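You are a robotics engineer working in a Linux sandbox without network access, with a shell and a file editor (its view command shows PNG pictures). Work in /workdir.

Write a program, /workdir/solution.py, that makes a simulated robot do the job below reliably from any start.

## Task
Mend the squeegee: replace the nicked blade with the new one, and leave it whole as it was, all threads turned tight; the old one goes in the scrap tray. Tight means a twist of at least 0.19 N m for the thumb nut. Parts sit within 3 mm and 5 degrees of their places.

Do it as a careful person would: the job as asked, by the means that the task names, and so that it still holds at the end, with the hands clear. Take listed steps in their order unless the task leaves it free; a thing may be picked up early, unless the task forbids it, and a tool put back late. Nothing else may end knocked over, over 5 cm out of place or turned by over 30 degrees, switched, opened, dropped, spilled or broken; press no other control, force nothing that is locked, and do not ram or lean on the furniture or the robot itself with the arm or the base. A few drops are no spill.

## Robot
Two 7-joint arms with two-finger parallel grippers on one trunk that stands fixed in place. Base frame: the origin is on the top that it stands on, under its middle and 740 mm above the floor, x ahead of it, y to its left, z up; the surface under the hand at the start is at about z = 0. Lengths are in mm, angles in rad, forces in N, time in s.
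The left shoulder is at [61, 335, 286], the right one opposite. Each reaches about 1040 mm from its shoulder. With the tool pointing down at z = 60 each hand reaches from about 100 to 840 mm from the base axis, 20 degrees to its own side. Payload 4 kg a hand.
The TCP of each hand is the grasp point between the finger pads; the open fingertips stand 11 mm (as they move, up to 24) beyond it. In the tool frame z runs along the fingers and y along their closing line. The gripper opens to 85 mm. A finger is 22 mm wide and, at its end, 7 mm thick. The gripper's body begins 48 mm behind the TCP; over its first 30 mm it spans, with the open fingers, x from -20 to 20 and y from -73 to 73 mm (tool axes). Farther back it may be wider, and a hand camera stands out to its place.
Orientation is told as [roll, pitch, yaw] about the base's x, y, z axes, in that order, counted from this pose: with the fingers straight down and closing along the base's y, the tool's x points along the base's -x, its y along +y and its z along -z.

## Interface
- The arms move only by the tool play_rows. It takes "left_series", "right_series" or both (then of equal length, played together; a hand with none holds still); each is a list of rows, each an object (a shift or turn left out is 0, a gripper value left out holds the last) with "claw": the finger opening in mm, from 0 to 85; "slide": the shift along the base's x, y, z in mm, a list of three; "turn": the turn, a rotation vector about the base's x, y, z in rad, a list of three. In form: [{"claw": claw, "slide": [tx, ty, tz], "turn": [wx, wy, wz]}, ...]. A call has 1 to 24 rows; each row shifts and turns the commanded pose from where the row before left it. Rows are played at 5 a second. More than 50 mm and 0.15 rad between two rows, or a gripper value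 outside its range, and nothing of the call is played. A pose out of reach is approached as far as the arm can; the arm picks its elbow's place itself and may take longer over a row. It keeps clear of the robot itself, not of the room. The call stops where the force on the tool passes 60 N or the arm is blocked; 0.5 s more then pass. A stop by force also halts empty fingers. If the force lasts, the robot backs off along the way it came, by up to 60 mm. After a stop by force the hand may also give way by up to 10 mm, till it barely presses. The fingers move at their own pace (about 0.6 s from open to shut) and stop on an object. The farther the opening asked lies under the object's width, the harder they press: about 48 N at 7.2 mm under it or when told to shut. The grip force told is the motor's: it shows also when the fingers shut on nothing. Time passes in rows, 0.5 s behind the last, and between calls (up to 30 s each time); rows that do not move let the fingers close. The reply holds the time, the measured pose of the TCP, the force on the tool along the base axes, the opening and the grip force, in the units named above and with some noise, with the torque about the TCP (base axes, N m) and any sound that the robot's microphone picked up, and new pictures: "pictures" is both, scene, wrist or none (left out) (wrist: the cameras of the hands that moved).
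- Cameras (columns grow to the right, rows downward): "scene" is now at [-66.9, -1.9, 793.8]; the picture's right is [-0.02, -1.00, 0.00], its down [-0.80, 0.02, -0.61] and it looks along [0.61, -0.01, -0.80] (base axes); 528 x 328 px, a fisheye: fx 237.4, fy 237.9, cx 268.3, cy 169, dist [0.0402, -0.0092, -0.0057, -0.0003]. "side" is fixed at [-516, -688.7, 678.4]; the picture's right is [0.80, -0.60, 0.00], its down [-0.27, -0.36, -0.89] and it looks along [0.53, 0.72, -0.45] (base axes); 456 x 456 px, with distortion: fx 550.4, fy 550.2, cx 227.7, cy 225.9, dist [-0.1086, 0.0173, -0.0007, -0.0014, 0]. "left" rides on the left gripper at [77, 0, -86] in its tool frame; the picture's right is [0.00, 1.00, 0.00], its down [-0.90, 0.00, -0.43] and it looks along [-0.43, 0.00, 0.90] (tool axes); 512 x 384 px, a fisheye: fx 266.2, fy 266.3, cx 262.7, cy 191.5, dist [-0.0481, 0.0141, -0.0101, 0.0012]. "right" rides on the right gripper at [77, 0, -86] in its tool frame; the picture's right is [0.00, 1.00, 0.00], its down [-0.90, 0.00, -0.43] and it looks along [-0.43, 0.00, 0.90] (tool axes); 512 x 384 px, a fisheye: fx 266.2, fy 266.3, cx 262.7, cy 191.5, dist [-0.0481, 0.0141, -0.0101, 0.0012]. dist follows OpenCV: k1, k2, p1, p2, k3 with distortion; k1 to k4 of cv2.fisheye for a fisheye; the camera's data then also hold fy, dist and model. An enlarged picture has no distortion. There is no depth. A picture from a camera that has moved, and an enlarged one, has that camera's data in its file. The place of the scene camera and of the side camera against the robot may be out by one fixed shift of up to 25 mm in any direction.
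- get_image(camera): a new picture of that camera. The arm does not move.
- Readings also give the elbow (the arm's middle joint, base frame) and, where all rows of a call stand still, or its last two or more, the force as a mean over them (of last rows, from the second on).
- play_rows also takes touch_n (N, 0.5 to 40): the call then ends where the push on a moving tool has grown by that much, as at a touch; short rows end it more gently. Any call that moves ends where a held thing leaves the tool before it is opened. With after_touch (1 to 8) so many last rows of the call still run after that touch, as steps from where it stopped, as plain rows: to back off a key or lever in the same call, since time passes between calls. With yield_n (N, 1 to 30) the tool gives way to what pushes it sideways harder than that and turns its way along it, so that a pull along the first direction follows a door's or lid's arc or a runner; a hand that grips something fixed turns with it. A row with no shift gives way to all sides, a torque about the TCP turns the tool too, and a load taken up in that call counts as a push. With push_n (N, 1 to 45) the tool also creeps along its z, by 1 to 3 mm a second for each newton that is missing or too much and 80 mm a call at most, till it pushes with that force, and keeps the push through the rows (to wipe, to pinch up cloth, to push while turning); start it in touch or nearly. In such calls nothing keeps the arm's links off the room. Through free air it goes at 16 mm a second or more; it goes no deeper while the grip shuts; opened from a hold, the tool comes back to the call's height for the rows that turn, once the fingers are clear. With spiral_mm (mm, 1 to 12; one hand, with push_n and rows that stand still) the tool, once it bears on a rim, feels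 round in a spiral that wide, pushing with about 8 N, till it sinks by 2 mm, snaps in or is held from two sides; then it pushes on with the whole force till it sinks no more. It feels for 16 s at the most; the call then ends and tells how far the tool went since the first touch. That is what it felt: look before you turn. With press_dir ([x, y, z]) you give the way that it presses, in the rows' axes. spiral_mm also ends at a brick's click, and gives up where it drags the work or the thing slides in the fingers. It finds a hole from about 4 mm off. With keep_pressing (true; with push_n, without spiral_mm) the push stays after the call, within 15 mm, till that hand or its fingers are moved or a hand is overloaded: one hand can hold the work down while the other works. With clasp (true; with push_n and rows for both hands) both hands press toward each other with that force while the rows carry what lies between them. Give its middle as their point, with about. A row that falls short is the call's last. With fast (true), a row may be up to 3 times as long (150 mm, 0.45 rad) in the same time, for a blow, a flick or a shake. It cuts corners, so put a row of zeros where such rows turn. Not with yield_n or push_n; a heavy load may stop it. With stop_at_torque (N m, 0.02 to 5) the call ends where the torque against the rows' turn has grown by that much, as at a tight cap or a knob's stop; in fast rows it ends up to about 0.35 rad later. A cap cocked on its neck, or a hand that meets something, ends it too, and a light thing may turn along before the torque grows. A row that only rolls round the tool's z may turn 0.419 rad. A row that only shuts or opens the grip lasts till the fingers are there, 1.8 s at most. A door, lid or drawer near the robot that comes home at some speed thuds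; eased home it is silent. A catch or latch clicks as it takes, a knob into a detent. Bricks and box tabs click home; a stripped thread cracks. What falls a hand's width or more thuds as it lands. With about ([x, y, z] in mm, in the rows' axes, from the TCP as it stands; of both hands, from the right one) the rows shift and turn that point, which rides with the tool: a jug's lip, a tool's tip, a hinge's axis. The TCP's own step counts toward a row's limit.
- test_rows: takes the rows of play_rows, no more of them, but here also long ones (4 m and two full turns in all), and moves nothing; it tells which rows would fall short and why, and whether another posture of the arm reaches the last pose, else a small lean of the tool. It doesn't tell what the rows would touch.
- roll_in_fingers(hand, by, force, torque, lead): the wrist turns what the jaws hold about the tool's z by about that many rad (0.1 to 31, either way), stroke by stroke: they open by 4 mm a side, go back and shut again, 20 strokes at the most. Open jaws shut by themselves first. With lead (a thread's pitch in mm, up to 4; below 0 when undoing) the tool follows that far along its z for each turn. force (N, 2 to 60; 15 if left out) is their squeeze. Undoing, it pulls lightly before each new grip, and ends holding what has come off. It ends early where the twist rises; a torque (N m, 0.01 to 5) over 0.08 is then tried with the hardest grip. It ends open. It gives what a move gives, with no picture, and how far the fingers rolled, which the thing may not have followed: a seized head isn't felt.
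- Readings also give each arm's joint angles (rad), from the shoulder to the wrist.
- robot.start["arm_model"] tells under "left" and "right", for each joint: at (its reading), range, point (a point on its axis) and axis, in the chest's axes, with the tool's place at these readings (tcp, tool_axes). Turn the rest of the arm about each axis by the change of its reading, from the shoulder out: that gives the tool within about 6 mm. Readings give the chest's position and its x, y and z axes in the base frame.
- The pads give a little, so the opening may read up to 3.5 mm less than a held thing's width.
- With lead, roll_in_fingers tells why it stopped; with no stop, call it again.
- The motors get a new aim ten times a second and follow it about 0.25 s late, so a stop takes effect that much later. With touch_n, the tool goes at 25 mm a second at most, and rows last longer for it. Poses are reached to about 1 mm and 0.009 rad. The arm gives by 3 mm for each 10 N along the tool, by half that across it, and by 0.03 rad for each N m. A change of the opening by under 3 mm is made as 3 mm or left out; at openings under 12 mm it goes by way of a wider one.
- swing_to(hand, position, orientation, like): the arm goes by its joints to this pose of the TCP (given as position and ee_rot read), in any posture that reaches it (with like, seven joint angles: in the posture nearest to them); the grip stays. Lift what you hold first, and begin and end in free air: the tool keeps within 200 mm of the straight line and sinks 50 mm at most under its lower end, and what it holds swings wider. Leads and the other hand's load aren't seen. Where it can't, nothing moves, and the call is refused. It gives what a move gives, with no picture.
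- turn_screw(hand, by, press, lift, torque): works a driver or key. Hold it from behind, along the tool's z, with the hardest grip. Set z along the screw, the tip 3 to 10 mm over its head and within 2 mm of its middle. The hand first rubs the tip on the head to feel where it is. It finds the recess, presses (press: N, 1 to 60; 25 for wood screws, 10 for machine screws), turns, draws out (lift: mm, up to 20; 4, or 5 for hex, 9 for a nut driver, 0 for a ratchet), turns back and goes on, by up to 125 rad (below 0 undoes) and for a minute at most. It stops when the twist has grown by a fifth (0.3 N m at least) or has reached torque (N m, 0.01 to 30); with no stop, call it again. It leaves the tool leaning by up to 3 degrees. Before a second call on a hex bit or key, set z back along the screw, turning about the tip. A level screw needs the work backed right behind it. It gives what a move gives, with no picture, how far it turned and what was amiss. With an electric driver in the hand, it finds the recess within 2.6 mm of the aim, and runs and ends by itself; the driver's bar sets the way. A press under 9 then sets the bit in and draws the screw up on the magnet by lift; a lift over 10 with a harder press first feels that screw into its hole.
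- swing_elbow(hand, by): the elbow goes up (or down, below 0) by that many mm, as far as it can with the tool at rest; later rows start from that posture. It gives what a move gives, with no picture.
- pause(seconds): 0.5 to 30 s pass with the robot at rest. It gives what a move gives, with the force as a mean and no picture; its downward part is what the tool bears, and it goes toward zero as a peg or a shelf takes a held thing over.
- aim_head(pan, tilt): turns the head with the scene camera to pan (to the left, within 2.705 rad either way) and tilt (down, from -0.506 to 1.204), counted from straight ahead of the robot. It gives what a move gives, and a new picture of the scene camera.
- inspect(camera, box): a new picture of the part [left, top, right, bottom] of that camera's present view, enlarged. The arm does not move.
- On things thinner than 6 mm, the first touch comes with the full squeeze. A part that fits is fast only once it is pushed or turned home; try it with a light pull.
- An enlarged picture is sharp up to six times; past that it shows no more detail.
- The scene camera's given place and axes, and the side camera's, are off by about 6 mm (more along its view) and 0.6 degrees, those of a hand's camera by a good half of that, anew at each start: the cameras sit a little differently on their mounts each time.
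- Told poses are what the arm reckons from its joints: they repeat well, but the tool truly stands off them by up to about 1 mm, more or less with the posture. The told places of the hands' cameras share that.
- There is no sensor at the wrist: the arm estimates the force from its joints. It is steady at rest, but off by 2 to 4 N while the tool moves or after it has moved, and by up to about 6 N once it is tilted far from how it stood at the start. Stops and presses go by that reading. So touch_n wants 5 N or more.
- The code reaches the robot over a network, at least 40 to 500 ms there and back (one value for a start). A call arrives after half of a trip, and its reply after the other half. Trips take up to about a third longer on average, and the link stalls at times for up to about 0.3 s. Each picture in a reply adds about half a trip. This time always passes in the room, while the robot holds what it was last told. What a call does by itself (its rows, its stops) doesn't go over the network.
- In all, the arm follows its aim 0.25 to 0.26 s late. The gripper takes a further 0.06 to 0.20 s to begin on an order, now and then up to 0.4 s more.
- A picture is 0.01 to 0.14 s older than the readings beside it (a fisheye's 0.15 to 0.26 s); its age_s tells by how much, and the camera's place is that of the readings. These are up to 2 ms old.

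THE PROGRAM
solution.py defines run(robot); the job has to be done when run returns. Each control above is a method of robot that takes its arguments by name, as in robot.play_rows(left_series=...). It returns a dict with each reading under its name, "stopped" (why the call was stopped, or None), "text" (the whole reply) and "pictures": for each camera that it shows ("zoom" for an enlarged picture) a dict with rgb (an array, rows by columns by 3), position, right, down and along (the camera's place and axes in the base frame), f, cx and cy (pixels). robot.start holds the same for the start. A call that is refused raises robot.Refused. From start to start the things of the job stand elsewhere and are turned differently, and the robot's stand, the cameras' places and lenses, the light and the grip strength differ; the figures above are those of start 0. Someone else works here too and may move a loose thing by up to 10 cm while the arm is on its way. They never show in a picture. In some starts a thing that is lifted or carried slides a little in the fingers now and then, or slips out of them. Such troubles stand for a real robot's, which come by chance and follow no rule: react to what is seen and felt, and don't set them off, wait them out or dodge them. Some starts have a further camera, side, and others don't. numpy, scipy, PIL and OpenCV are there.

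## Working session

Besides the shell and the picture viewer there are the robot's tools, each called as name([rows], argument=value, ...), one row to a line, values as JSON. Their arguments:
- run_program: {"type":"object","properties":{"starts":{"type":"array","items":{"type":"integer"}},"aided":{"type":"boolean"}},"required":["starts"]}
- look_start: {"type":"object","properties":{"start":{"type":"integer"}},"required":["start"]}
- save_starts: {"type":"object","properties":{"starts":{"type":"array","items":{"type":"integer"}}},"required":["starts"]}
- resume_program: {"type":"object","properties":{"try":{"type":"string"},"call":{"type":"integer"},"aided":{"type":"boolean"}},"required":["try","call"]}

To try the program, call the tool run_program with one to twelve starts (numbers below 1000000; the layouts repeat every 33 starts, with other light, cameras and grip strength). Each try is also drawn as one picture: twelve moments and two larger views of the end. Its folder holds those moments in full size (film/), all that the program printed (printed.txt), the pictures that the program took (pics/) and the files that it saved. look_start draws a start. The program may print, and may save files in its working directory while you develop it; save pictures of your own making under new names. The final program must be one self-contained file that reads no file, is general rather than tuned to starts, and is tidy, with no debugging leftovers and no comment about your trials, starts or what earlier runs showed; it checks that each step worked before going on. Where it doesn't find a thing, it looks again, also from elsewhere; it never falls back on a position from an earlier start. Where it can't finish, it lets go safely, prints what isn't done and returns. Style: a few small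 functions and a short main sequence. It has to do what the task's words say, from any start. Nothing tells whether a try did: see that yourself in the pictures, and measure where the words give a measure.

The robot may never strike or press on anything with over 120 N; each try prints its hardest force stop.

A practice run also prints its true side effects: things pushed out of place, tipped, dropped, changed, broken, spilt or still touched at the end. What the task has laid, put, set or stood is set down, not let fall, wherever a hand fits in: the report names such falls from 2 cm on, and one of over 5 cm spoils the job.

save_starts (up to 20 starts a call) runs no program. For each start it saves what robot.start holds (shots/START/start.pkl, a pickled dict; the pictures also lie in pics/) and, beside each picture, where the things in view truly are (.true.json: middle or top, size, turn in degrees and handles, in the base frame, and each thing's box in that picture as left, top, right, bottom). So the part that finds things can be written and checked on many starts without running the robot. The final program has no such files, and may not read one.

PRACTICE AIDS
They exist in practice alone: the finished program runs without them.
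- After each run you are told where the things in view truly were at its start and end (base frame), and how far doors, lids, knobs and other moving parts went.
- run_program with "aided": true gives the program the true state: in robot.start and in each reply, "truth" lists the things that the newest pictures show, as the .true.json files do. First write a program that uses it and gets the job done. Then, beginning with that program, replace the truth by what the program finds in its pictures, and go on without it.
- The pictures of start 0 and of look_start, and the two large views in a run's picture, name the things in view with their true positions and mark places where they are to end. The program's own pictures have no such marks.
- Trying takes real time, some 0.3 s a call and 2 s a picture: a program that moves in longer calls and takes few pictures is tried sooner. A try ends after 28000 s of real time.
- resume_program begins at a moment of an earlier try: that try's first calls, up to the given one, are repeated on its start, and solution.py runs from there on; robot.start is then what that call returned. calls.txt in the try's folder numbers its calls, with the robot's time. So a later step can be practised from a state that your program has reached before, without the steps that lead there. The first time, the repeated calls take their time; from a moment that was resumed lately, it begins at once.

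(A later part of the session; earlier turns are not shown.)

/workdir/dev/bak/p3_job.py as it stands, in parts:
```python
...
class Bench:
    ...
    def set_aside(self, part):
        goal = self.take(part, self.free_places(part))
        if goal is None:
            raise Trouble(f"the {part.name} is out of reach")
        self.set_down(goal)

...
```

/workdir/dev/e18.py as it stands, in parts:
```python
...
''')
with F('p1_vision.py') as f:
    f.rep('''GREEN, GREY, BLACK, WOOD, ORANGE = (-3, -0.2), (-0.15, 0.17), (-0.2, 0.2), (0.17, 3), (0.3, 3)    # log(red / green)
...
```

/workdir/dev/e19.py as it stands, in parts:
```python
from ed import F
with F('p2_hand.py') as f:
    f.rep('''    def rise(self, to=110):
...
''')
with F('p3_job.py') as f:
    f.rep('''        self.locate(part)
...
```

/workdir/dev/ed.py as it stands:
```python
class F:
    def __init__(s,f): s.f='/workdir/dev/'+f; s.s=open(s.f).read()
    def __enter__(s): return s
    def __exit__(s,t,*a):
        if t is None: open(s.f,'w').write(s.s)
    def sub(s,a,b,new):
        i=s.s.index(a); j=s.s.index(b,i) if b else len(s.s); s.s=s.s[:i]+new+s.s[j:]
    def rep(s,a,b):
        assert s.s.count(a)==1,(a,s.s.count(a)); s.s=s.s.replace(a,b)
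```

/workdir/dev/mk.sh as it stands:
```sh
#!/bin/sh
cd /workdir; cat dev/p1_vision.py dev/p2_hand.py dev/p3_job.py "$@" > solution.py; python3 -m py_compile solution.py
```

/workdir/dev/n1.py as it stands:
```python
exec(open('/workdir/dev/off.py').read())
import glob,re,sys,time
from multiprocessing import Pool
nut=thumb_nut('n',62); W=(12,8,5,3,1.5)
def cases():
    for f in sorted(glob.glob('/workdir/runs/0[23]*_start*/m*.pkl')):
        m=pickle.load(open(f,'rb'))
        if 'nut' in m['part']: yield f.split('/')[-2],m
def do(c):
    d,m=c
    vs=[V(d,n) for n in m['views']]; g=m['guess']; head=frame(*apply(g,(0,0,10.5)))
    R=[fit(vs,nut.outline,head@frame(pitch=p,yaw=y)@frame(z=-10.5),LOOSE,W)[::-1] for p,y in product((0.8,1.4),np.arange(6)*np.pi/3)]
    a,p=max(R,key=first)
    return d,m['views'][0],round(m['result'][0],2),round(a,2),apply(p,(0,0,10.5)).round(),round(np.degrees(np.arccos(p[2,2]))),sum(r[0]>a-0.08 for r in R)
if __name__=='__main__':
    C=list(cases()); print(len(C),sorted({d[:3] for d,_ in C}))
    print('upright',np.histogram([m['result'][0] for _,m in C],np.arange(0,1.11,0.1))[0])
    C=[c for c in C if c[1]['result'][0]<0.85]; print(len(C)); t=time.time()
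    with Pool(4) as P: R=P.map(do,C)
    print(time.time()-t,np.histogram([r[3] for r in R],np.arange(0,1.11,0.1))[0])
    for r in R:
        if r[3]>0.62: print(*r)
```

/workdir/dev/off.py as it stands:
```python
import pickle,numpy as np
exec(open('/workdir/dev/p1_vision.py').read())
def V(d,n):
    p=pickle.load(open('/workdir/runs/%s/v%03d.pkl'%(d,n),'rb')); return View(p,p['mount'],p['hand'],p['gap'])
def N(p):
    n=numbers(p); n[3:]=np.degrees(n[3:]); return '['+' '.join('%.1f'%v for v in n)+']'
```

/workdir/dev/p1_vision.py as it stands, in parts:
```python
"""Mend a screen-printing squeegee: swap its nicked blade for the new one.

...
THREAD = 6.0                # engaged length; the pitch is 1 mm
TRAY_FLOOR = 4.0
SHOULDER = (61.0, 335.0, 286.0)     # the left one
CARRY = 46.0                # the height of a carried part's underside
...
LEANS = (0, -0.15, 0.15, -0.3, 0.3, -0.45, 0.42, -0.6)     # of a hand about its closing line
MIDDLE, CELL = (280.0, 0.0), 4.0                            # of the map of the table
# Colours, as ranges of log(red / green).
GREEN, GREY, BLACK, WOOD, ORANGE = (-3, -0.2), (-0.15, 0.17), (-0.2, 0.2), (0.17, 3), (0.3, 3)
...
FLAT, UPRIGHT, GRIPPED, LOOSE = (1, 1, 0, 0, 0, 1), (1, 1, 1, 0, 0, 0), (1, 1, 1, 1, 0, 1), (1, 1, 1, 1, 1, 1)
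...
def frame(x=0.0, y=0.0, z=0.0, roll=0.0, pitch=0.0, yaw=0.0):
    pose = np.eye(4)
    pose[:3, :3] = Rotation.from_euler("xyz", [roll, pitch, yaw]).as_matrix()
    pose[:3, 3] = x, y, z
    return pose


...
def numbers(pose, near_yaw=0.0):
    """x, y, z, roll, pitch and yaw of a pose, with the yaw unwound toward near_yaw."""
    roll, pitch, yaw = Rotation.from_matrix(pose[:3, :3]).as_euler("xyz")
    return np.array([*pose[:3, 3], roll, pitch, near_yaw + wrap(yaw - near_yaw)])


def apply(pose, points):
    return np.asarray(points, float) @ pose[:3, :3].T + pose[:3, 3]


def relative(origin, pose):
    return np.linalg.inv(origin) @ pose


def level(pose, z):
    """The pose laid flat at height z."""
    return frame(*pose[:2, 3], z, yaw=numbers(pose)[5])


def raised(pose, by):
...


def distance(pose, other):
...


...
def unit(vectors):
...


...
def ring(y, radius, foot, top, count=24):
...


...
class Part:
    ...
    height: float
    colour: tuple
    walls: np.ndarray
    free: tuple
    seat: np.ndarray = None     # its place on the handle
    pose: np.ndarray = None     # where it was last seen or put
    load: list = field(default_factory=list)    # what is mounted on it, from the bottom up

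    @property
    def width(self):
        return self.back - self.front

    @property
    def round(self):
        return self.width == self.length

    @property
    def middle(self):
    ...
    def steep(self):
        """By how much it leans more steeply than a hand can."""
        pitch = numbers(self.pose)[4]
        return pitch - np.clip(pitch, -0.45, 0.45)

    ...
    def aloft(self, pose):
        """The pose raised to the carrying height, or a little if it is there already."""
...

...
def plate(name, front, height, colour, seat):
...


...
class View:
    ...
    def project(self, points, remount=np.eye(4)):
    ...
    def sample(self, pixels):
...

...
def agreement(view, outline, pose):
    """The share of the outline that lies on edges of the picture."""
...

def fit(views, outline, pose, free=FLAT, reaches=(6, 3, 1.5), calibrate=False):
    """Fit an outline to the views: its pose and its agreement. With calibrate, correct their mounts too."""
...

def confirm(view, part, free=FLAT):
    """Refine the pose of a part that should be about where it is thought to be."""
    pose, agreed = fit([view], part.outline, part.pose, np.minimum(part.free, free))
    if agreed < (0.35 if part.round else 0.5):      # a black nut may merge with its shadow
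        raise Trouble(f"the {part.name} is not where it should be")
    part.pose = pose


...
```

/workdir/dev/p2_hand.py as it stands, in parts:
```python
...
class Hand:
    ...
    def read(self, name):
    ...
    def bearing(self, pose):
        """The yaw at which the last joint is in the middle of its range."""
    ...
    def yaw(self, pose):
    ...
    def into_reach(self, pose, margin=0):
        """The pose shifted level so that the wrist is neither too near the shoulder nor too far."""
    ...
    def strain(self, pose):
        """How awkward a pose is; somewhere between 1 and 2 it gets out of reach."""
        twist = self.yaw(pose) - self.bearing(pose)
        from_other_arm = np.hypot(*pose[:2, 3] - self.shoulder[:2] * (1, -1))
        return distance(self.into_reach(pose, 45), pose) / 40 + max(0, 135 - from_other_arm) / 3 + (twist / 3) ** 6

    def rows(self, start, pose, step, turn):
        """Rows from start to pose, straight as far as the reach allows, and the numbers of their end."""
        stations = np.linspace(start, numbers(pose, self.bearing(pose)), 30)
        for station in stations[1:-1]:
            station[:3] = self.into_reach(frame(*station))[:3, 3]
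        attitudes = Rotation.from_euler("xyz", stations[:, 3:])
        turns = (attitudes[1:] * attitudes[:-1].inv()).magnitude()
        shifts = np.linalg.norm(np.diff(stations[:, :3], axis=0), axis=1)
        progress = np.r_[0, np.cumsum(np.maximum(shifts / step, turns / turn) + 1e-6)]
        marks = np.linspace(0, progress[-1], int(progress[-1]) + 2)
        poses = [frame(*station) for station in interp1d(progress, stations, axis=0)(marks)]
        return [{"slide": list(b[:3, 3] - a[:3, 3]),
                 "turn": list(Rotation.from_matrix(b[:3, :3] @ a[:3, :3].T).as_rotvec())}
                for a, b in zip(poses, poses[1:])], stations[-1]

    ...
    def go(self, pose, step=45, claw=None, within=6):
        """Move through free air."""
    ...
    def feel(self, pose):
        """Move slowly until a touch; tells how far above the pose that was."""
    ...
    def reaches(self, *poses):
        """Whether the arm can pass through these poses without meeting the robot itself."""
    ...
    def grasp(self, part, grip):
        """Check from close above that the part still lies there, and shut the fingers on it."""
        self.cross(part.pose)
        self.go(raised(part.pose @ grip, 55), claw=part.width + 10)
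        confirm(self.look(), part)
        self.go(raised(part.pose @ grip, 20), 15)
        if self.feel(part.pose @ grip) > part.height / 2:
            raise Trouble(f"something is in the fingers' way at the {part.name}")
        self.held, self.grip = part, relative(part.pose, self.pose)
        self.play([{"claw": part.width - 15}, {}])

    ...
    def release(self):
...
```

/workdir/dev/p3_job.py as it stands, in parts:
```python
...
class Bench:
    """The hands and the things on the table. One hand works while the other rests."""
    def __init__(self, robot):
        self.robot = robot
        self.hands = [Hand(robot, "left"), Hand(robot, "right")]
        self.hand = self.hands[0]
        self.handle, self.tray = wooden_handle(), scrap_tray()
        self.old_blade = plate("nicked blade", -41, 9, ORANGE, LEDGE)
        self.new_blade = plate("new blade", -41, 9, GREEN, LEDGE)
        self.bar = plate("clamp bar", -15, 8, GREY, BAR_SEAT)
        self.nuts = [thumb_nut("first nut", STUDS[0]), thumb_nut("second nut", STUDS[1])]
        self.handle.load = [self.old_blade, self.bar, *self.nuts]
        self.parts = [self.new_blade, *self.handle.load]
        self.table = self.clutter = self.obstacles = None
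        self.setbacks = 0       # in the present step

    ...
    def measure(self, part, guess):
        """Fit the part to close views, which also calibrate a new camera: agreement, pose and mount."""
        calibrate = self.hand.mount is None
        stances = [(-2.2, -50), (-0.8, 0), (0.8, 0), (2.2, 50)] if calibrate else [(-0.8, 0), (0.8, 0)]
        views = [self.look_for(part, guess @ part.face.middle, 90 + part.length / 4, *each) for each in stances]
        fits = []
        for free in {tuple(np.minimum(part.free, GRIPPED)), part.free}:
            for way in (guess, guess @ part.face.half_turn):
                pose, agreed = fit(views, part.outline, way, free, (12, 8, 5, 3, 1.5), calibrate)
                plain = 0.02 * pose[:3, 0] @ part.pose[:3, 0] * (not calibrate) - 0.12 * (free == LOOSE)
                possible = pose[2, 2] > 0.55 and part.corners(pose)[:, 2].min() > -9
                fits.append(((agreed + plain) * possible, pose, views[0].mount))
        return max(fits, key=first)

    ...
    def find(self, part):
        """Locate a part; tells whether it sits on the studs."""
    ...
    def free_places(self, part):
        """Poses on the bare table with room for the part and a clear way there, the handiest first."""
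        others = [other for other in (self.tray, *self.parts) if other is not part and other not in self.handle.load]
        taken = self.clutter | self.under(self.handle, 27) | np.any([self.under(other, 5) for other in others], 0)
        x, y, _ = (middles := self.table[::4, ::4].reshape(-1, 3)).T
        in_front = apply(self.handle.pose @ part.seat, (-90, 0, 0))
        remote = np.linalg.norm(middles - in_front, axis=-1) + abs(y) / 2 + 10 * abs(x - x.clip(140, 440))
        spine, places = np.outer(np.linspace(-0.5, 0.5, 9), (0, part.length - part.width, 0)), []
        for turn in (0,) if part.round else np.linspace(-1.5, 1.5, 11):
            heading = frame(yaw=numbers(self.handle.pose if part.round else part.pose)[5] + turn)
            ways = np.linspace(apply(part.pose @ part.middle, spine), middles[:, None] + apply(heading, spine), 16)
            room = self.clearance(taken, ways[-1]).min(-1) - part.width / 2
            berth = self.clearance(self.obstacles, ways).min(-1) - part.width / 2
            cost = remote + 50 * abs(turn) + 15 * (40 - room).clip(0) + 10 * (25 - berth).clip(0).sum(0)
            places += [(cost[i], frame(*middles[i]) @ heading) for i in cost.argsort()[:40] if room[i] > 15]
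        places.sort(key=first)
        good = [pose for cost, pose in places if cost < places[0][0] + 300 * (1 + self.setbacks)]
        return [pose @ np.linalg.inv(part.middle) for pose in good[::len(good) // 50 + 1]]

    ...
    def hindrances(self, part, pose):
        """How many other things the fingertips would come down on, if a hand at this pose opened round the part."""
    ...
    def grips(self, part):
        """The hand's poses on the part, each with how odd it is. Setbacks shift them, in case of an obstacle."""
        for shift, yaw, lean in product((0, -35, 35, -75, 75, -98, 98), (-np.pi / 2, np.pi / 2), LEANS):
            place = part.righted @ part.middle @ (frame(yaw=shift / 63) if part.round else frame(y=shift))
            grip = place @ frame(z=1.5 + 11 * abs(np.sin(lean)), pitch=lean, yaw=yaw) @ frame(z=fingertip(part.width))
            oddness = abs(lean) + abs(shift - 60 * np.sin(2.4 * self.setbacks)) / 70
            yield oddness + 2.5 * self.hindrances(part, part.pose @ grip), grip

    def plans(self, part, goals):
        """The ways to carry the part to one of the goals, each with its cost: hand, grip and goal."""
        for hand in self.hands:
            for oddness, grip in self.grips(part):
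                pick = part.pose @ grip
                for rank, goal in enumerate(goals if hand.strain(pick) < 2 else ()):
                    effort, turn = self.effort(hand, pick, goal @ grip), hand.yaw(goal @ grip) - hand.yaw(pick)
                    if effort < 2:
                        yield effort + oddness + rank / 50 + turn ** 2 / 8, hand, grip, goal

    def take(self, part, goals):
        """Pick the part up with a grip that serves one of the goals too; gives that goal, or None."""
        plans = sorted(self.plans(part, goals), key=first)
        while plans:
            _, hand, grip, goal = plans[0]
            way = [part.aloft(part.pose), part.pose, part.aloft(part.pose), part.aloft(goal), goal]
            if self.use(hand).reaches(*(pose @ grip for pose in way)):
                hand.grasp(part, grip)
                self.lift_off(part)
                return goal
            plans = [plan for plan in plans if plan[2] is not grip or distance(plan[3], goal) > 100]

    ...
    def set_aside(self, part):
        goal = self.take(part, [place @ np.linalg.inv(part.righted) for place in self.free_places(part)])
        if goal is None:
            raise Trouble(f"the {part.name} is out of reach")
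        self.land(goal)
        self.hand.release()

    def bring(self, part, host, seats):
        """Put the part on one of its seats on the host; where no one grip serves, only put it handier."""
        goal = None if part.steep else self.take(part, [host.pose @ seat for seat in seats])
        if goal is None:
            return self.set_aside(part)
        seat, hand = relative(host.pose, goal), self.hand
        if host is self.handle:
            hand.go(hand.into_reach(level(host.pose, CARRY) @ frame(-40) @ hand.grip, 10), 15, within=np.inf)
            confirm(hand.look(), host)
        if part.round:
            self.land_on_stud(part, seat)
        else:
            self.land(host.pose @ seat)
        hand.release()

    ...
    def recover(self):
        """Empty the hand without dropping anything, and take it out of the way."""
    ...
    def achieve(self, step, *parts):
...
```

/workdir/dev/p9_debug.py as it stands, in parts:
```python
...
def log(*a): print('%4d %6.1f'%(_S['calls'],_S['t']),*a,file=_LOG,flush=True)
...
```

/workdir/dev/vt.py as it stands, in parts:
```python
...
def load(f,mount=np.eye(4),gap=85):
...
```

View /tmp/a.png

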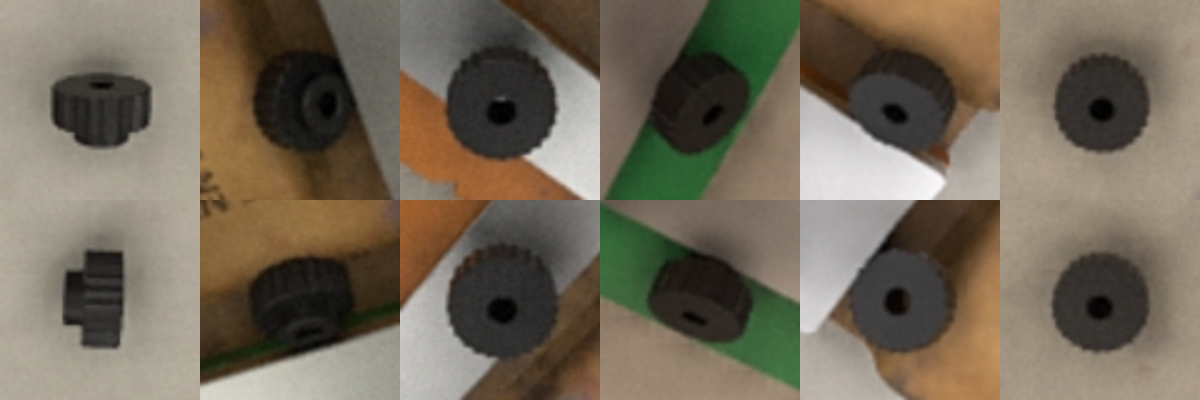

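```bash
cd /workdir/dev; python3 - <<'E'
exec(open('ed.py').read())
with F('p1_vision.py') as f:
    f.sub('''        """By how much it leans more steeply''','''    @property
    def face''','''        """By how much it leans more steeply than a hand will set right in one go."""
        pitch = np.arctan2(-self.pose[2, 0], self.pose[2, 2])
        return pitch - np.clip(pitch, -0.45, 0.45 if pitch < 2 else 1.27)

    @property
    def righted(self):
        """The pose of a box round it which leans that much less; this box is what a hand carries."""
        depth = self.width * abs(np.sin(self.steep)) + self.height * abs(np.cos(self.steep))
        tilt = frame(z=self.height / 2, pitch=-self.steep) @ frame(z=-depth / 2)
        return self.pose @ self.middle @ tilt @ np.linalg.inv(self.middle)

''')
    f.rep('''MIDDLE, CELL =''','''COARSE = (12, 8, 5, 3, 1.5)                                 # how far edges are sought in the rounds of a fit
MIDDLE, CELL =''')
    f.rep('''def confirm(view''','''def fit_nut(views, nut, guess, heading):
    """The same for a nut, which may have fallen over about its y. Upside down, it is given the heading."""
    head = frame(z=10.5)

    def lying(pose, pitch, yaw):
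        return frame(*(pose @ head)[:3, 3], pitch=pitch, yaw=yaw) @ np.linalg.inv(head)

    def fit_from(pose, pitch=0.0, yaw=numbers(guess)[5]):
        return fit(views, nut.outline, lying(pose, pitch, yaw), LOOSE if pitch else UPRIGHT, COARSE)[::-1]

    def collar(pose):
        return np.mean([agreement(view, ring(0, 7, 0, 0, 48), pose) for view in views])

    agreed, pose = fit_from(guess)
    if agreed < 0.85:
        agreed, pose = max((fit_from(guess, *tilt) for tilt in product((0.8, 1.5), np.arange(8) * 0.8)), key=first)
        agreed, pose = max((agreed - 0.06, pose), fit_from(pose), key=first)
    if collar(flipped := pose @ head @ head @ frame(pitch=np.pi)) > max(collar(pose), 0.38 * pose[2, 2]):
        pose = flipped
    x, y, z = pose[:3, 2]
    if z < 0.98:
        pose = lying(pose, np.arccos(z), np.arctan2(y, x)) if z > -0.98 else lying(pose, 3.14, heading)
    return pose, agreed


def confirm(view''')
with F('p2_hand.py') as f:
    f.sub('''        twist = self.yaw(pose) - self.bearing(pose)
''','''    def rows(''','''        twist, lean = self.yaw(pose) - self.bearing(pose), numbers(pose)[4]
        from_other_arm = np.hypot(*pose[:2, 3] - self.shoulder[:2] * (1, -1))
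        ahead = apply(pose, (0, 0, 310))[0] - max(pose[0, 3], 420)      # tall things stand at the back
        return (distance(self.into_reach(pose, 45), pose) / 40 + max(0, 135 - from_other_arm) / 3 + (twist / 3) ** 6
                + max(0, ahead) / 50 + 30 * abs(lean - np.clip(lean, -0.87, 0.7)))

''')
    f.rep("self.go(raised(part.pose @ grip, 55)","self.go(raised(part.righted @ grip, 55)")
    f.rep("self.go(raised(part.pose @ grip, 20)","self.go(raised(part.righted @ grip, 20)")
    f.rep("self.feel(part.pose @ grip)","self.feel(part.righted @ grip)")
    f.rep("part, relative(part.pose, self.pose)\n        self.play","part, relative(part.righted, self.pose)\n        self.play")
with F('p3_job.py') as f:
    f.rep('''        fits = []
''','''        if part.round:
            inward = np.copysign(np.pi / 2, -guess[1, 3]) + np.sin(2.4 * self.setbacks)
            return *fit_nut(views, part, guess, inward)[::-1], self.hand.mount
        fits = []
''')
    f.rep("(12, 8, 5, 3, 1.5), calibrate","COARSE, calibrate")
    f.rep('''        for turn in (0,) if part.round else np.linspace(-1.5, 1.5, 11):
            heading = frame(yaw=numbers(self.handle.pose if part.round else part.pose)[5] + turn)
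''','''        for turn in (0,) if part.round and not part.steep else np.linspace(-1.5, 1.5, 11):
            heading = frame(yaw=numbers(part.righted)[5] + turn)
''')
    f.rep('''            place = part.righted @ part.middle @ (frame(yaw=shift / 63) if part.round else frame(y=shift))
''','''            place = frame(yaw=np.pi / 2 if part.steep else shift / 63) if part.round else part.middle @ frame(y=shift)
''')
    f.rep("self.hindrances(part, part.pose @ grip)","self.hindrances(part, part.righted @ grip)")
    f.rep("pick = part.pose @ grip","pick = part.righted @ grip")
    f.rep("way = [part.aloft(part.pose), part.pose, part.aloft(part.pose), part.aloft(goal), goal]","way = [part.aloft(part.righted), part.righted, part.aloft(part.righted), part.aloft(goal), goal]")
    f.rep("self.take(part, [place @ np.linalg.inv(part.righted) for place in self.free_places(part)])","self.take(part, self.free_places(part))")
E
cat > n3.py <<'E'
from n1 import *
def do(c):
    d,m=c; vs=[V(d,n) for n in m['views']]
    p,a=fit_nut(vs,nut,m['guess'],1.57)
    return d,m['views'][0],round(m['result'][0],2),round(m['result'][1][2,3]),round(a,2),apply(p,(0,0,10.5)).round(),round(np.degrees(np.arccos(p[2,2].clip(-1,1)))),round(np.degrees(np.arctan2(p[1,2],p[0,2])))
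if __name__=='__main__':
    C=list(cases())
    with Pool(2) as P: R=P.map(do,C,8)
    pickle.dump(R,open('/tmp/R.pkl','wb'))
    print('upside-down found',sum(r[6]>170 for r in R if r[2]>0.85 and r[3]<-3),'of',sum(1 for r in R if r[2]>0.85 and r[3]<-3))
    for r in R:
        if (r[2]>0.85 and r[3]>=-3 and (r[6]>1 or r[4]<0.85)) or (r[2]<0.85 and r[4]>0.55 and r[6]>1): print(*r,end=' | ')
E
OMP_NUM_THREADS=1 timeout 570 python3 n3.py
```

```text
upside-down found 28 of 28
022_start17 88 0.54 22 0.76 [ 262. -112.   33.] 142 -49 | 022_start17 147 1.0 16 0.98 [278. -79.  27.] 180 90 | 022_start17 152 1.0 16 0.99 [278. -79.  26.] 180 90 | 022_start20 44 0.56 17 0.56 [214. -38.  28.] 147 111 | 022_start20 238 0.64 16 0.61 [214. -35.  28.] 151 66 | 022_start20 243 0.64 16 0.63 [214. -34.  26.] 149 78 | 022_start20 275 0.66 16 0.62 [214. -34.  27.] 144 97 | 022_start20 278 0.69 16 0.65 [214. -35.  27.] 43 -65 | 022_start20 286 0.61 16 0.58 [214. -35.  27.] 166 -162 | 022_start20 299 0.63 16 0.57 [214. -34.  26.] 26 -63 | 022_start21 150 0.59 3 0.75 [174. -49.  15.] 90 -119 | 022_start21 152 0.13 39 0.59 [175. -50.  17.] 101 65 | 022_start21 154 0.53 -8 0.76 [174. -49.  15.] 90 -119 | 022_start21 193 0.14 9 0.73 [174. -49.  15.] 91 -120 | 022_start21 196 0.52 4 0.72 [174. -49.  16.] 90 -120 | 022_start21 198 0.55 4 0.73 [174. -49.  16.] 85 -118 | 022_start21 200 0.58 3 0.76 [175. -50.  16.] 95 62 | 022_start21 204 0.55 3 0.76 [174. -49.  15.] 90 -120 | 022_start21 240 0.99 28 0.97 [197. 100.  38.] 180 90 | 022_start21 244 1.0 25 0.92 [198. 101.  36.] 180 90 | 022_start26 35 0.13 6 0.95 [217. -94.   5.] 180 90 | 022_start26 41 0.3 30 0.93 [175. -97.   6.] 180 90 | 022_start26 98 1.02 30 1.0 [363. -16.  40.] 180 90 | 022_start26 102 1.02 27 1.0 [363. -16.  38.] 180 90 | 022_start26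 106 1.0 25 0.99 [364. -16.  36.] 180 90 | 022_start26 110 1.01 23 0.98 [364. -15.  34.] 180 90 | 022_start26 126 1.02 25 0.99 [245.  18.  35.] 180 90 | 022_start26 133 1.02 23 0.99 [245.  18.  34.] 180 90 | 028_start108 155 1.0 27 0.98 [393. 205.  38.] 180 90 | 028_start108 159 1.02 24 0.99 [394. 207.  35.] 180 90 | 028_start108 163 1.0 24 0.99 [393. 208.  34.] 180 90 | 028_start110 30 1.01 16 0.99 [ 205. -103.   27.] 180 90 | 028_start80 56 0.65 23 0.83 [221. 131.  34.] 27 158 | 028_start80 67 0.46 17 0.62 [238. 233.  36.] 78 -9 | 028_start99 131 1.01 25 0.99 [170. 251.  36.] 180 90 | 028_start99 135 1.02 24 0.96 [171. 252.  34.] 180 90 | 030_start96 96 0.96 0 0.8 [292. 138.  10.] 0 0 | 034_start207 147 0.22 28 0.73 [405. 210.  42.] 13 151 | 037_start240 157 0.52 31 0.56 [412. 196.  42.] 94 168 | 
```

```bash
cd /workdir/dev; cat > n4.py <<'E'
from n1 import *
want={('022_start17',88),('022_start20',44),('022_start20',278),('022_start20',299),('022_start20',238),('028_start80',56),('028_start113',57),('022_start25',33),('037_start240',121)}|{('022_start21',n) for n in(150,152,154,193,196,198,200,204)}
def do(c):
    d,m=c; vs=[V(d,n) for n in m['views']]
    p,a=fit_nut(vs,nut,m['guess'],1.57); o=[d,m['views'][0],round(a,2)]
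    for q in (p,p@frame(z=21,pitch=np.pi)):
        pts=apply(q,np.c_[ring(0,5.5,0,0)[:,:2],np.ones(24)*1.5])
        o+=['|',round(np.degrees(np.arccos(q[2,2].clip(-1,1)))),round(np.degrees(np.arctan2(q[1,2],q[0,2]))),*[round(agreement(v,ring(0,7,0,0,48),q),2) for v in vs],'dark',*[int(np.exp(v.sample(v.project(pts)[None])).max(-1).mean()-20) for v in vs]]
    return o
if __name__=='__main__':
    with Pool(2) as P:
        for r in P.map(do,[c for c in cases() if (c[0],c[1]['views'][0]) in want]): print(*r)
E
OMP_NUM_THREADS=1 python3 n4.py
```

```text
022_start17 88 0.76 | 142 -49 0.29 0.38 dark 36 63 | 38 131 0.4 0.31 dark 26 27
022_start20 44 0.56 | 147 111 0.25 0.52 dark 25 28 | 33 -69 0.19 0.58 dark 24 30
022_start20 238 0.61 | 151 66 0.48 0.44 dark 20 23 | 29 -114 0.29 0.27 dark 19 26
022_start20 278 0.65 | 43 -65 0.31 0.29 dark 31 27 | 137 115 0.27 0.12 dark 24 25
022_start20 299 0.57 | 26 -63 0.31 0.52 dark 18 26 | 154 117 0.31 0.5 dark 23 26
022_start21 150 0.75 | 90 -119 0.6 0.79 dark 51 44 | 90 61 0.48 0.38 dark 116 144
022_start21 152 0.59 | 101 65 0.29 0.08 dark 91 146 | 79 -115 0.19 0.12 dark 61 52
022_start21 154 0.76 | 90 -119 0.6 0.98 dark 42 41 | 90 61 0.67 0.31 dark 100 142
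022_start21 193 0.73 | 91 -120 0.44 0.77 dark 48 46 | 89 60 0.48 0.38 dark 111 145
022_start21 196 0.72 | 90 -120 0.54 0.69 dark 46 46 | 90 60 0.52 0.42 dark 107 131
022_start21 198 0.73 | 85 -118 0.42 0.44 dark 45 42 | 95 62 0.58 0.17 dark 96 145
022_start21 200 0.76 | 95 62 0.71 0.4 dark 93 146 | 85 -118 0.58 0.38 dark 48 45
022_start21 204 0.76 | 90 -120 0.35 0.88 dark 40 43 | 90 60 0.35 0.15 dark 101 148
022_start25 33 0.99 | 0 0 0.23 0.19 dark 41 43 | 180 0 0.02 0.08 dark 50 53
028_start113 57 0.55 | 82 -10 0.58 0.58 dark 70 124 | 98 170 0.6 0.38 dark 68 72
028_start80 56 0.83 | 27 158 0.23 0.1 dark 49 51 | 153 -22 0.19 0.0 dark 49 63
037_start240 121 0.5 | 67 175 0.17 0.44 dark 125 107 | 113 -5 0.15 0.04 dark 148 147
```

```bash
cd /workdir/dev; python3 - <<'E'
exec(open('ed.py').read())
with F('p1_vision.py') as f:
    f.sub('def fit_nut(','def confirm(','''def lying(pose, pitch, yaw):
    """A nut's pose, given this pitch and yaw about the middle of its head."""
    return frame(*apply(pose, (0, 0, NUT_HEAD)), pitch=pitch, yaw=yaw) @ frame(z=-NUT_HEAD)


def collar_score(view, pose):
    """How much it looks as if a nut at this pose had its collar there: by its edge, and by being black."""
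    inside = apply(pose @ frame(z=1.5), ring(0, 5.5, 0, 0)[:, [0, 1, 4]])
    return agreement(view, ring(0, 7, 0, 0, 48), pose) - 0.5 * view.sample(view.project(inside[None])).mean()


def fit_nut(views, nut, guess, heading):
    """Fit a nut, which may have fallen over: its agreement and its pose. Upside down, it gets the heading."""
    def fit_from(start, pitch=0.0, yaw=numbers(guess)[5]):
        pose, agreed = fit(views, nut.outline, lying(start, pitch, yaw), LOOSE if pitch else UPRIGHT, COARSE)
        return agreed - 0.12 * (pitch > 0), pose

    best, tilts = fit_from(guess), [(), *product((0.8, 1.5), np.arange(6) * np.pi / 3)]
    for _ in range(2):
        if best[0] < 0.89:
            best = max(best, *(fit_from(best[1], *tilt) for tilt in tilts), key=first)
    either_way = best[1], best[1] @ frame(z=2 * NUT_HEAD, pitch=np.pi)
    pose = max(either_way, key=lambda way: np.mean([collar_score(view, way) for view in views]))
    x, y, z = pose[:3, 2]
    if z < 0.98:
        pose = lying(pose, np.arccos(z), np.arctan2(y, x)) if z > -0.98 else lying(pose, 3.14, heading)
    return best[0], pose


''')
    f.rep('''TRAY_FLOOR = 4.0
''','''NUT_HEAD = 10.5             # from the end of a nut's collar to the middle of its knurled head
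TRAY_FLOOR = 4.0
''')
with F('p3_job.py') as f:
    f.rep("inward)[::-1], self","inward), self")
    f.rep('''        stances = [(-2.2, -50), (-0.8, 0), (0.8, 0), (2.2, 50)] if calibrate else [(-0.8, 0), (0.8, 0)]
''','''        all_round = calibrate or (part.round and self.setbacks)
        stances = [(-2.2, -50), (-0.8, 0), (0.8, 0), (2.2, 50)] if all_round else [(-0.8, 0), (0.8, 0)]
''')
E
cat > n3.py <<'E'
from n1 import *
P_={'nicked blade':plate('',-41,9,ORANGE,0),'new blade':plate('',-41,9,ORANGE,0),'clamp bar':plate('',-15,8,GREY,0),'first nut':nut,'second nut':nut}
def do(c):
    d,m=c; vs=[V(d,n) for n in m['views']]
    for v in vs: v.screens=[replace(P_[n],pose=p) for n,p in m.get('screens',[]) if p is not None]
    a,p=fit_nut(vs,nut,m['guess'],1.57)
    mg=np.mean([collar_score(v,p)-collar_score(v,p@frame(z=21,pitch=np.pi)) for v in vs])
    return d[:3]+d[9:],m['views'][0],round(m['result'][0],2),round(m['result'][1][2,3]),round(a,2),apply(p,(0,0,10.5)).round().astype(int),round(np.degrees(np.arccos(p[2,2].clip(-1,1)))),round(np.degrees(np.arctan2(p[1,2],p[0,2]))),round(mg,2)
if __name__=='__main__':
    C=list(cases())
    with Pool(2) as P: R=P.map(do,C,8)
    pickle.dump(R,open('/tmp/R.pkl','wb'))
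    print('upside-down found',sum(r[6]>170 for r in R if r[2]>0.85 and r[3]<-3),'of',sum(1 for r in R if r[2]>0.85 and r[3]<-3))
    print('up margins',sorted(float(r[8]) for r in R if r[4]>0.85 and r[6]<1)[:12]); print('down margins',sorted((float(r[8]),r[0]) for r in R if r[4]>0.85 and r[6]>170)[:8],{r[0] for r in R if r[4]>0.85 and r[6]>170})
    for r in R:
        if (r[2]>0.85 and (1<r[6]<179 or r[4]<0.85)) or (r[2]<0.85 and r[4]>0.52 and 1<r[6]<179): print(*r,end=' | ')
E
OMP_NUM_THREADS=1 timeout 570 python3 n3.py
```

```text
upside-down found 26 of 28
up margins [0.0, 0.0, 0.0, 0.0, 0.0, 0.0, 0.0, 0.01, 0.01, 0.01, 0.01, 0.01]
down margins [(-0.1, '028108'), (-0.05, '02337'), (-0.05, '035215'), (-0.02, '036223'), (-0.02, '037244'), (-0.01, '02220'), (-0.01, '03396'), (0.0, '02341')] {'02341', '029113', '02221', '036224', '02896', '033141', '02686', '02335', '037262', '02217', '037259', '028100', '034198', '02336', '03396', '02220', '02899', '02225', '029108', '037255', '033113', '036223', '036228', '02486', '029142', '032113', '034203', '028108', '029143', '036227', '02227', '032142', '035216', '036226', '039272', '02222', '036220', '028113', '02223', '034207', '039277', '02384', '037244', '02329', '02339', '02371', '024129', '034200', '039265', '036221', '030110', '02226', '028110', '029141', '02332', '035215', '02630', '02337'}
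02217 88 0.54 22 0.7 [ 262 -112   33] 38 131 0.01 | 02217 94 0.28 1 0.68 [193 -35  11] 127 118 0.23 | 02217 96 0.56 2 0.6 [194 -34  10] 124 115 0.26 | 02220 44 0.56 17 0.71 [215 -38  26] 139 -1 0.18 | 02220 46 0.41 1 0.68 [342 -76  12] 130 76 0.26 | 02220 50 0.49 2 0.85 [342 -76  11] 128 119 0.3 | 02220 52 0.6 0 0.71 [343 -76  11] 162 25 0.14 | 02220 202 0.7 2 0.88 [ 180 -222   11] 144 89 0.16 | 02220 230 0.66 16 0.83 [214 -34  25] 140 -5 0.03 | 02220 251 0.65 16 0.64 [214 -34  26] 34 177 -0.01 | 02220 278 0.69 16 0.65 [214 -35  27] 136 111 0.13 | 02220 286 0.61 16 0.66 [213 -35  26] 32 179 -0.01 | 02220 291 0.65 16 0.85 [214 -34  25] 40 178 0.17 | 02221 128 0.17 -7 0.77 [112 -51   7] 8 128 0.17 | 02221 150 0.59 3 0.66 [174 -49  15] 90 -119 0.86 | 02221 154 0.53 -8 0.67 [174 -49  15] 90 -119 0.73 | 02221 193 0.14 9 0.68 [174 -49  15] 91 -120 0.57 | 02221 196 0.52 4 0.68 [174 -49  16] 90 -120 0.51 | 02221 198 0.55 4 0.65 [174 -49  16] 85 -118 0.39 | 02221 200 0.58 3 0.72 [174 -50  16] 86 -118 0.36 | 02221 204 0.55 3 0.73 [174 -49  15] 90 -120 0.81 | 02486 90 0.25 0 0.8 [271 244  12] 128 -117 0.15 | 02880 56 0.65 23 0.76 [221 131  34] 28 158 0.11 | 02880 67 0.46 17 0.54 [240 239  36] 76 -13 0.14 | 034207 93 0.02 13 0.64 [384 213  28] 114 -8 0.21 | 034207 147 0.22 28 0.85 [405 210  41] 39 32 0.46 | 034207 201 0.23 30 0.85 [405 210  41] 40 37 0.37 | 034207 255 0.25 29 0.84 [405 210  41] 41 39 0.36 | 034207 309 0.23 28 0.86 [405 210  41] 40 34 0.45 | 037240 285 0.02 15 0.78 [415 195  42] 92 -20 0.4 | 
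```

```bash
cd /workdir/dev; python3 - <<'E'
exec(open('ed.py').read())
with F('p1_vision.py') as f:
    f.sub('def collar_score(','def fit_nut(','''def collar_score(view, pose):
    """How much of a black collar the view shows where a nut at this pose has it; middling if it is hidden."""
    if unit(relative(pose, view.eye)[:3, 3])[2] > 0.4:
        return 0.37
    circles = [ring(0, 5.5, z, z)[:, [0, 1, 4]] for z in (1, NUT_HEAD)]
    collar, head = view.sample(view.project(apply(pose, circles))).mean((1, 2))
    return agreement(view, ring(0, 7, 0, 0, 48), pose) - max(0, collar - head - 0.2)


''')
    f.rep('''        if best[0] < 0.89:
''','''        if best[0] < 0.89 and len(views) > 2:       # two views do not tell a tilt
''')
with F('p3_job.py') as f:
    f.rep("(part.round and self.setbacks)","(part.round and (self.setbacks or guess is not part.pose))")
E
sed -i 's/a,p=fit_nut(vs,nut/a,p=fit_nut(vs*2 if m["result"][0]<0.85 and d[:3]+d[9:] in("02221","02217","037240","02880") else vs,nut/' n3.py; OMP_NUM_THREADS=1 timeout 570 python3 n3.py
```

```text
upside-down found 23 of 28
up margins [0.01, 0.01, 0.01, 0.01, 0.04, 0.06, 0.08, 0.08, 0.09, 0.09, 0.09, 0.1]
down margins [(-0.01, '02226'), (0.0, '028108'), (0.02, '02226'), (0.03, '028108'), (0.03, '028108'), (0.05, '02226'), (0.05, '028108'), (0.06, '02217')] {'02217', '028108', '02221', '02226'}
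02217 88 0.54 22 0.68 [ 262 -112   33] 37 131 0.1 | 02217 90 0.43 0 0.77 [193 -35  11] 51 -66 0.18 | 02217 96 0.56 2 0.72 [194 -36  13] 24 -135 0.23 | 02217 112 0.32 2 0.53 [273 -80  13] 117 40 0.16 | 02221 150 0.59 3 0.66 [174 -49  15] 90 -119 0.92 | 02221 152 0.13 39 0.67 [175 -49  14] 90 -119 1.23 | 02221 154 0.53 -8 0.66 [174 -49  15] 90 -119 0.85 | 02221 193 0.14 9 0.7 [174 -49  16] 85 -119 0.26 | 02221 196 0.52 4 0.65 [174 -49  16] 90 -120 0.68 | 02221 198 0.55 4 0.68 [174 -49  15] 85 -118 0.46 | 02221 200 0.58 3 0.74 [174 -50  16] 86 -118 0.34 | 02221 204 0.55 3 0.73 [174 -49  15] 90 -120 0.89 | 02880 56 0.65 23 0.77 [221 131  34] 28 159 0.29 | 02880 67 0.46 17 0.56 [240 239  36] 75 -13 0.22 | 
```

```bash
cd /workdir/dev; sed -i 's/collar - head - 0.2)/collar - head - 0.4)/' p1_vision.py; cat > n5.py <<'E'
from n3 import *
if __name__=='__main__':
    C=[c for c in cases() if c[1]['result'][0]>0.85]
    with Pool(2) as P: R=P.map(do,C,8)
    print('upside-down found',sum(r[6]>170 for r in R if r[3]<-3),'of',sum(1 for r in R if r[3]<-3))
    print('up margins',sorted((float(r[8]),r[0],r[1]) for r in R if r[6]<1)[:10]); print('down margins',sorted((float(r[8]),r[0]) for r in R if r[6]>170)[:8],{r[0] for r in R if r[6]>170})
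E
OMP_NUM_THREADS=1 timeout 570 python3 n5.py
cat > x4.py <<'E'

def experiment(robot):
    b=Bench(robot); rng=np.random.default_rng(); nut=b.nuts[0]
    if not (b.achieve(b.survey) and b.achieve(b.take_off,nut)): return
    for i,kind in enumerate(KINDS):
        b.setbacks=0; b.find(nut); goal=b.take(nut,b.free_places(nut)); h=b.hand
        log('TIP',kind)
        try:
            if kind=='over': at=b.handle.pose@frame(rng.uniform(-40,45),rng.uniform(-90,20),46)@h.grip
            else:
                p=frame(*goal[:2,3]+rng.uniform(-10,10,2),kind[1])
                for dy in rng.permutation(12)*0.4-2.2:
                    at=p@frame(yaw=h.bearing(p)+dy)@frame(pitch=kind[0])@frame(z=15)
                    if h.strain(at)<1 and h.reaches(at): break
                h.go(nut.aloft(goal)@h.grip,15)
            h.go(at,15); h.release(); nut.pose=level(nut.pose,0)
        except Trouble: b.recover()
        ok=b.achieve(b.mount,nut)
        log('ROUND',i,ok,b.setbacks)
        if not ok: break
    b.recover()
KINDS=[(-0.75,17),(-0.85,45),(-0.85,32),'over','over','over',(-0.5,55),'over']
E
./mk.sh dev/p9_debug.py dev/x4.py
```

```text
upside-down found 28 of 28
up margins [(0.03, '028108', 151), (0.03, '028110', 33), (0.05, '02226', 122), (0.08, '02223', 114), (0.08, '02223', 120), (0.08, '02226', 118), (0.11, '02384', 27), (0.11, '02384', 29), (0.12, '02339', 86), (0.12, '02899', 32)]
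down margins [(-0.0, '02221'), (0.0, '02221'), (0.03, '02221'), (0.04, '02226'), (0.04, '028108'), (0.05, '02899'), (0.06, '02217'), (0.06, '02226')] {'02217', '02899', '02221', '028110', '028108', '02226'}
```

run_program(starts=[1,16], aided=true)

```text
start 1: the program ran to its end; ended at 3250 s after 1919 calls; force stops 0; side effects: none; picture: runs/042_start1/film.png
truly, at the start (base frame, mm): squeegee handle middle [304.0, 53.0, 18.0], turned -75.0 degrees; new blade middle [236.0, 302.0, 17.0], turned -74.0 degrees; clamp bar middle [272.0, 44.0, 25.0], turned -75.0 degrees; thumb nut middle [256.0, 104.0, 36.0], turned -75.0 degrees; thumb nut middle [288.0, -16.0, 36.0], turned -75.0 degrees; nicked blade middle [259.0, 41.0, 16.0], turned -75.0 degrees; scrap top [236.0, -289.0, 4.0], turned -82.0 degrees; leaflet middle [536.0, 135.0, 133.0], turned -91.0 degrees; blade rest middle [236.0, 302.0, 6.0], turned -74.0 degrees; scrap tray middle [236.0, -289.0, 15.0], turned -82.0 degrees; screen ink pot middle [570.0, -438.0, 65.0], turned -102.0 degrees
truly, at the end (base frame, mm): squeegee handle middle [305.0, 45.0, 18.0], turned -75.0 degrees; new blade middle [236.0, 302.0, 17.0], turned -74.0 degrees; clamp bar middle [273.0, 37.0, 25.0], turned -75.0 degrees; thumb nut middle [257.0, 97.0, 36.0], turned -75.0 degrees; thumb nut middle [289.0, -23.0, 42.0], turned -77.0 degrees; nicked blade middle [260.0, 33.0, 16.0], turned -75.0 degrees; scrap top [236.0, -289.0, 4.0], turned -82.0 degrees; cloud piece middle [294.0, -833.0, 12.0], turned -78.0 degrees; headland piece middle [182.0, -825.0, 12.0], turned -73.0 degrees; relief ink tin middle [570.0, -662.0, 35.0], turned -84.0 degrees; sky piece middle [280.0, -954.0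, 12.0], turned -99.0 degrees; relief ink tin middle [590.0, -782.0, 28.0], turned -67.0 degrees; hull piece middle [170.0, -962.0, 12.0], turned -104.0 degrees
Setback: the first nut has slid in the fingers.
Setback: the first nut is nowhere to be seen.
Setback: the first nut is nowhere to be seen.
Setback: the first nut is nowhere to be seen.
Setback: something is in the fingers' way at the first nut.
Setback: something is in the fingers' way at the first nut.
Setback: the first nut is not where it should be.

start 16: the program ran to its end; ended at 2048 s after 1159 calls; force stops 0; side effects: none; picture: runs/042_start16/film.png
truly, at the start (base frame, mm): squeegee handle middle [301.0, 48.0, 18.0], turned -17.0 degrees; new blade middle [307.0, 305.0, 17.0], turned -100.0 degrees; clamp bar middle [291.0, 16.0, 25.0], turned -17.0 degrees; thumb nut middle [232.0, 35.0, 36.0], turned -17.0 degrees; thumb nut middle [351.0, -2.0, 36.0], turned -17.0 degrees; nicked blade middle [288.0, 4.0, 16.0], turned -17.0 degrees; scrap top [301.0, -349.0, 4.0], turned -112.0 degrees; leaflet middle [544.0, -46.0, 133.0], turned -93.0 degrees; scrap tray middle [301.0, -349.0, 15.0], turned -112.0 degrees; screen ink pot middle [620.0, -488.0, 65.0], turned -102.0 degrees; blade rest middle [307.0, 305.0, 6.0], turned -100.0 degrees
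truly, at the end (base frame, mm): squeegee handle middle [293.0, 41.0, 18.0], turned -23.0 degrees; new blade middle [307.0, 305.0, 17.0], turned -100.0 degrees; clamp bar middle [280.0, 10.0, 25.0], turned -23.0 degrees; thumb nut middle [223.0, 34.0, 36.0], turned -22.0 degrees; thumb nut middle [337.0, -13.0, 42.0], turned 168.0 degrees; nicked blade middle [275.0, -2.0, 16.0], turned -23.0 degrees; scrap top [301.0, -349.0, 4.0], turned -112.0 degrees; cloud piece middle [344.0, -883.0, 12.0], turned -78.0 degrees; headland piece middle [232.0, -875.0, 12.0], turned -73.0 degrees; relief ink tin middle [620.0, -712.0, 35.0], turned -84.0 degrees; sky piece middle [330.0, -1004.0, 12.0], turned -99.0 degrees; relief ink tin middle [640.0, -832.0, 28.0], turned -67.0 degrees; hull piece middle [220.0, -1012.0, 12.0], turned -104.0 degrees
Setback: the first nut is not where it should be.
Setback: the first nut is nowhere to be seen.
Setback: the first nut does not go down to its place.
Setback: the handle is not where it should be.
```

```bash
cd /workdir/runs; cat > ../dev/tip.py <<'E'
import sys,re,pickle,glob,numpy as np
from scipy.spatial.transform import Rotation as R
for d in sys.argv[1:]:
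    M=[pickle.load(open(f,'rb')) for f in sorted(glob.glob(d+'/m*.pkl'))]; M=[m for m in M if m['part']=='first nut']
    s=d; on=False; k=0; true=None
    for l in open(d+'/log.txt'):
        if ' TIP ' in l: on=True; s+='\n'+l.split()[0]+' '+l.split('TIP')[1].strip()+':'
        if 'measure first nut' in l:
            m=M[k]; k+=1
            if on:
                a,p,_=m['result']; o=dict(m['screens'])['second nut'][:3,3]
                T=[t for t in m['truth'] or [] if t['name']=='thumb nut' and np.linalg.norm((t['centre']-o)[:2])>12]
                c=p[:3,3]+7.5*p[:3,2]
                s+=' %.2f/%d'%(a,np.degrees(np.arccos(p[2,2].clip(-1,1))))+('(t%d,z%d,e%d)'%(T[0]['tilt'],T[0]['centre'][2],np.linalg.norm(T[0]['centre']-c)) if T else '')
        if on and 'TROUBLE' in l: s+=' !'+l.split()[0]+l.split('TROUBLE')[1].split()[0]
        if on and '>> set_aside' in l: s+=' ASIDE'
        if on and '>> land_on' in l: s+=' STUD'
        if 'ROUND' in l: s+=' = '+l.split('ROUND')[1].strip()
    print(s)
E
python3 ../dev/tip.py 042_*
```

```text
042_start1
162 (-0.75, 17): 0.99/0(t0,z8,e0) STUD 0.97/0(t0,z42,e0) = 0 True 0 0.98/0(t0,z42,e0)
229 (-0.85, 45): 0.00/0 0.97/179 ASIDE 0.39/0(t90,z12,e5) 0.70/90(t90,z12,e1) 0.72/90(t90,z12,e1) ASIDE 0.97/0(t0,z8,e0) !365bring 0.94/0(t0,z8,e0) STUD 0.97/0(t0,z42,e1) = 1 True 1 0.99/0(t0,z42,e1)
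455 (-0.85, 32): 0.07/0(t0,z8,e26) 0.95/0(t0,z8,e0) STUD 0.98/0(t0,z42,e1) = 2 True 0 0.98/0(t0,z42,e1)
540 over: 0.00/0(t90,z34,e29) 0.39/0(t90,z34,e2) 0.39/0(t90,z34,e2) 0.39/76(t90,z34,e2) !682locate 0.45/90(t90,z34,e68) 0.41/0(t90,z34,e2) 0.40/0(t90,z34,e2) 0.41/0(t90,z34,e2) !833locate 0.45/0(t90,z34,e2) 0.38/0(t90,z34,e2) 0.42/179(t90,z34,e3) 0.41/0(t90,z34,e2) !984locate 0.44/179(t90,z34,e2) 0.38/92(t90,z34,e164) 0.72/86(t90,z34,e1) ASIDE 0.98/0(t0,z8,e0) 0.99/0(t0,z8,e0) STUD 0.95/0(t0,z42,e1) 0.97/0(t0,z42,e0) = 3 True 3 0.98/0(t0,z42,e0)
1232 over: 0.00/0(t0,z36,e28) 0.97/0(t0,z36,e0) STUD 0.92/0(t0,z42,e0) = 4 True 0 0.98/0(t0,z42,e0)
1320 over: 0.96/0(t0,z29,e0) STUD 0.98/0(t0,z42,e0) = 5 True 0 0.98/0(t0,z42,e0)
1384 (-0.5, 55): 0.16/0 0.99/179 ASIDE 0.45/0(t90,z13,e5) 0.70/90(t90,z13,e1) 0.69/90(t90,z13,e1) ASIDE 0.10/0(t0,z8,e25) 0.99/0(t0,z8,e0) STUD 0.96/0(t0,z42,e0) = 6 True 0 1.00/0(t0,z42,e0)
1585 over: 0.31/0(t90,z24,e22) 0.74/179(t90,z24,e5) ASIDE !1624grasp 0.79/179(t90,z24,e6) ASIDE !1658grasp 0.76/0(t90,z24,e4) !1716bring 0.70/88(t90,z12,e1) 0.75/90(t90,z12,e1) ASIDE 0.70/23(t0,z8,e0) 1.00/0(t0,z8,e0) STUD 0.95/0(t0,z42,e0) 0.90/0(t0,z42,e0) = 7 True 3
042_start16
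155 (-0.75, 17): 1.00/0(t0,z8,e1) STUD 0.98/0(t0,z42,e0) = 0 True 0 1.00/0(t0,z42,e0)
222 (-0.85, 45): 0.50/0(t90,z13,e6) 0.78/89(t90,z13,e0) ASIDE 1.00/0(t0,z8,e1) !287grasp 0.19/60(t0,z8,e71) 0.36/86(t0,z8,e28) 0.97/0(t0,z8,e1) STUD 0.98/0(t0,z42,e1) = 1 True 1 0.99/0(t0,z42,e0)
402 (-0.85, 32): 1.00/0(t0,z8,e1) STUD 0.99/0(t0,z42,e1) = 2 True 0 0.99/0(t0,z42,e0)
469 over: 0.00/0(t0,z36,e14) !585locate 0.96/0(t0,z36,e1) STUD 0.97/0(t0,z42,e1) = 3 True 1 0.94/0(t0,z42,e1)
669 over: 0.00/0(t0,z36,e28) 0.96/0(t0,z36,e1) STUD 0.99/0(t0,z42,e1) = 4 True 0 0.98/0(t0,z42,e1)
751 over: 0.00/0(t10,z30,e22) 0.89/0(t10,z30,e0) STUD !828land 0.99/0(t0,z8,e0) STUD 0.95/0(t0,z42,e1) = 5 True 1 0.99/0(t0,z42,e0)
918 (-0.5, 55): 0.53/0(t40,z10,e2) 0.85/39(t40,z10,e1) ASIDE 0.99/0(t0,z8,e0) STUD 0.99/0(t0,z42,e0) = 6 True 0 0.99/0(t0,z42,e1)
1036 over: 0.00/0(t12,z38,e30) 0.90/0(t12,z38,e0) !1086bring 0.98/0(t0,z8,e0) STUD 0.98/0(t0,z42,e1) = 7 True 1
```

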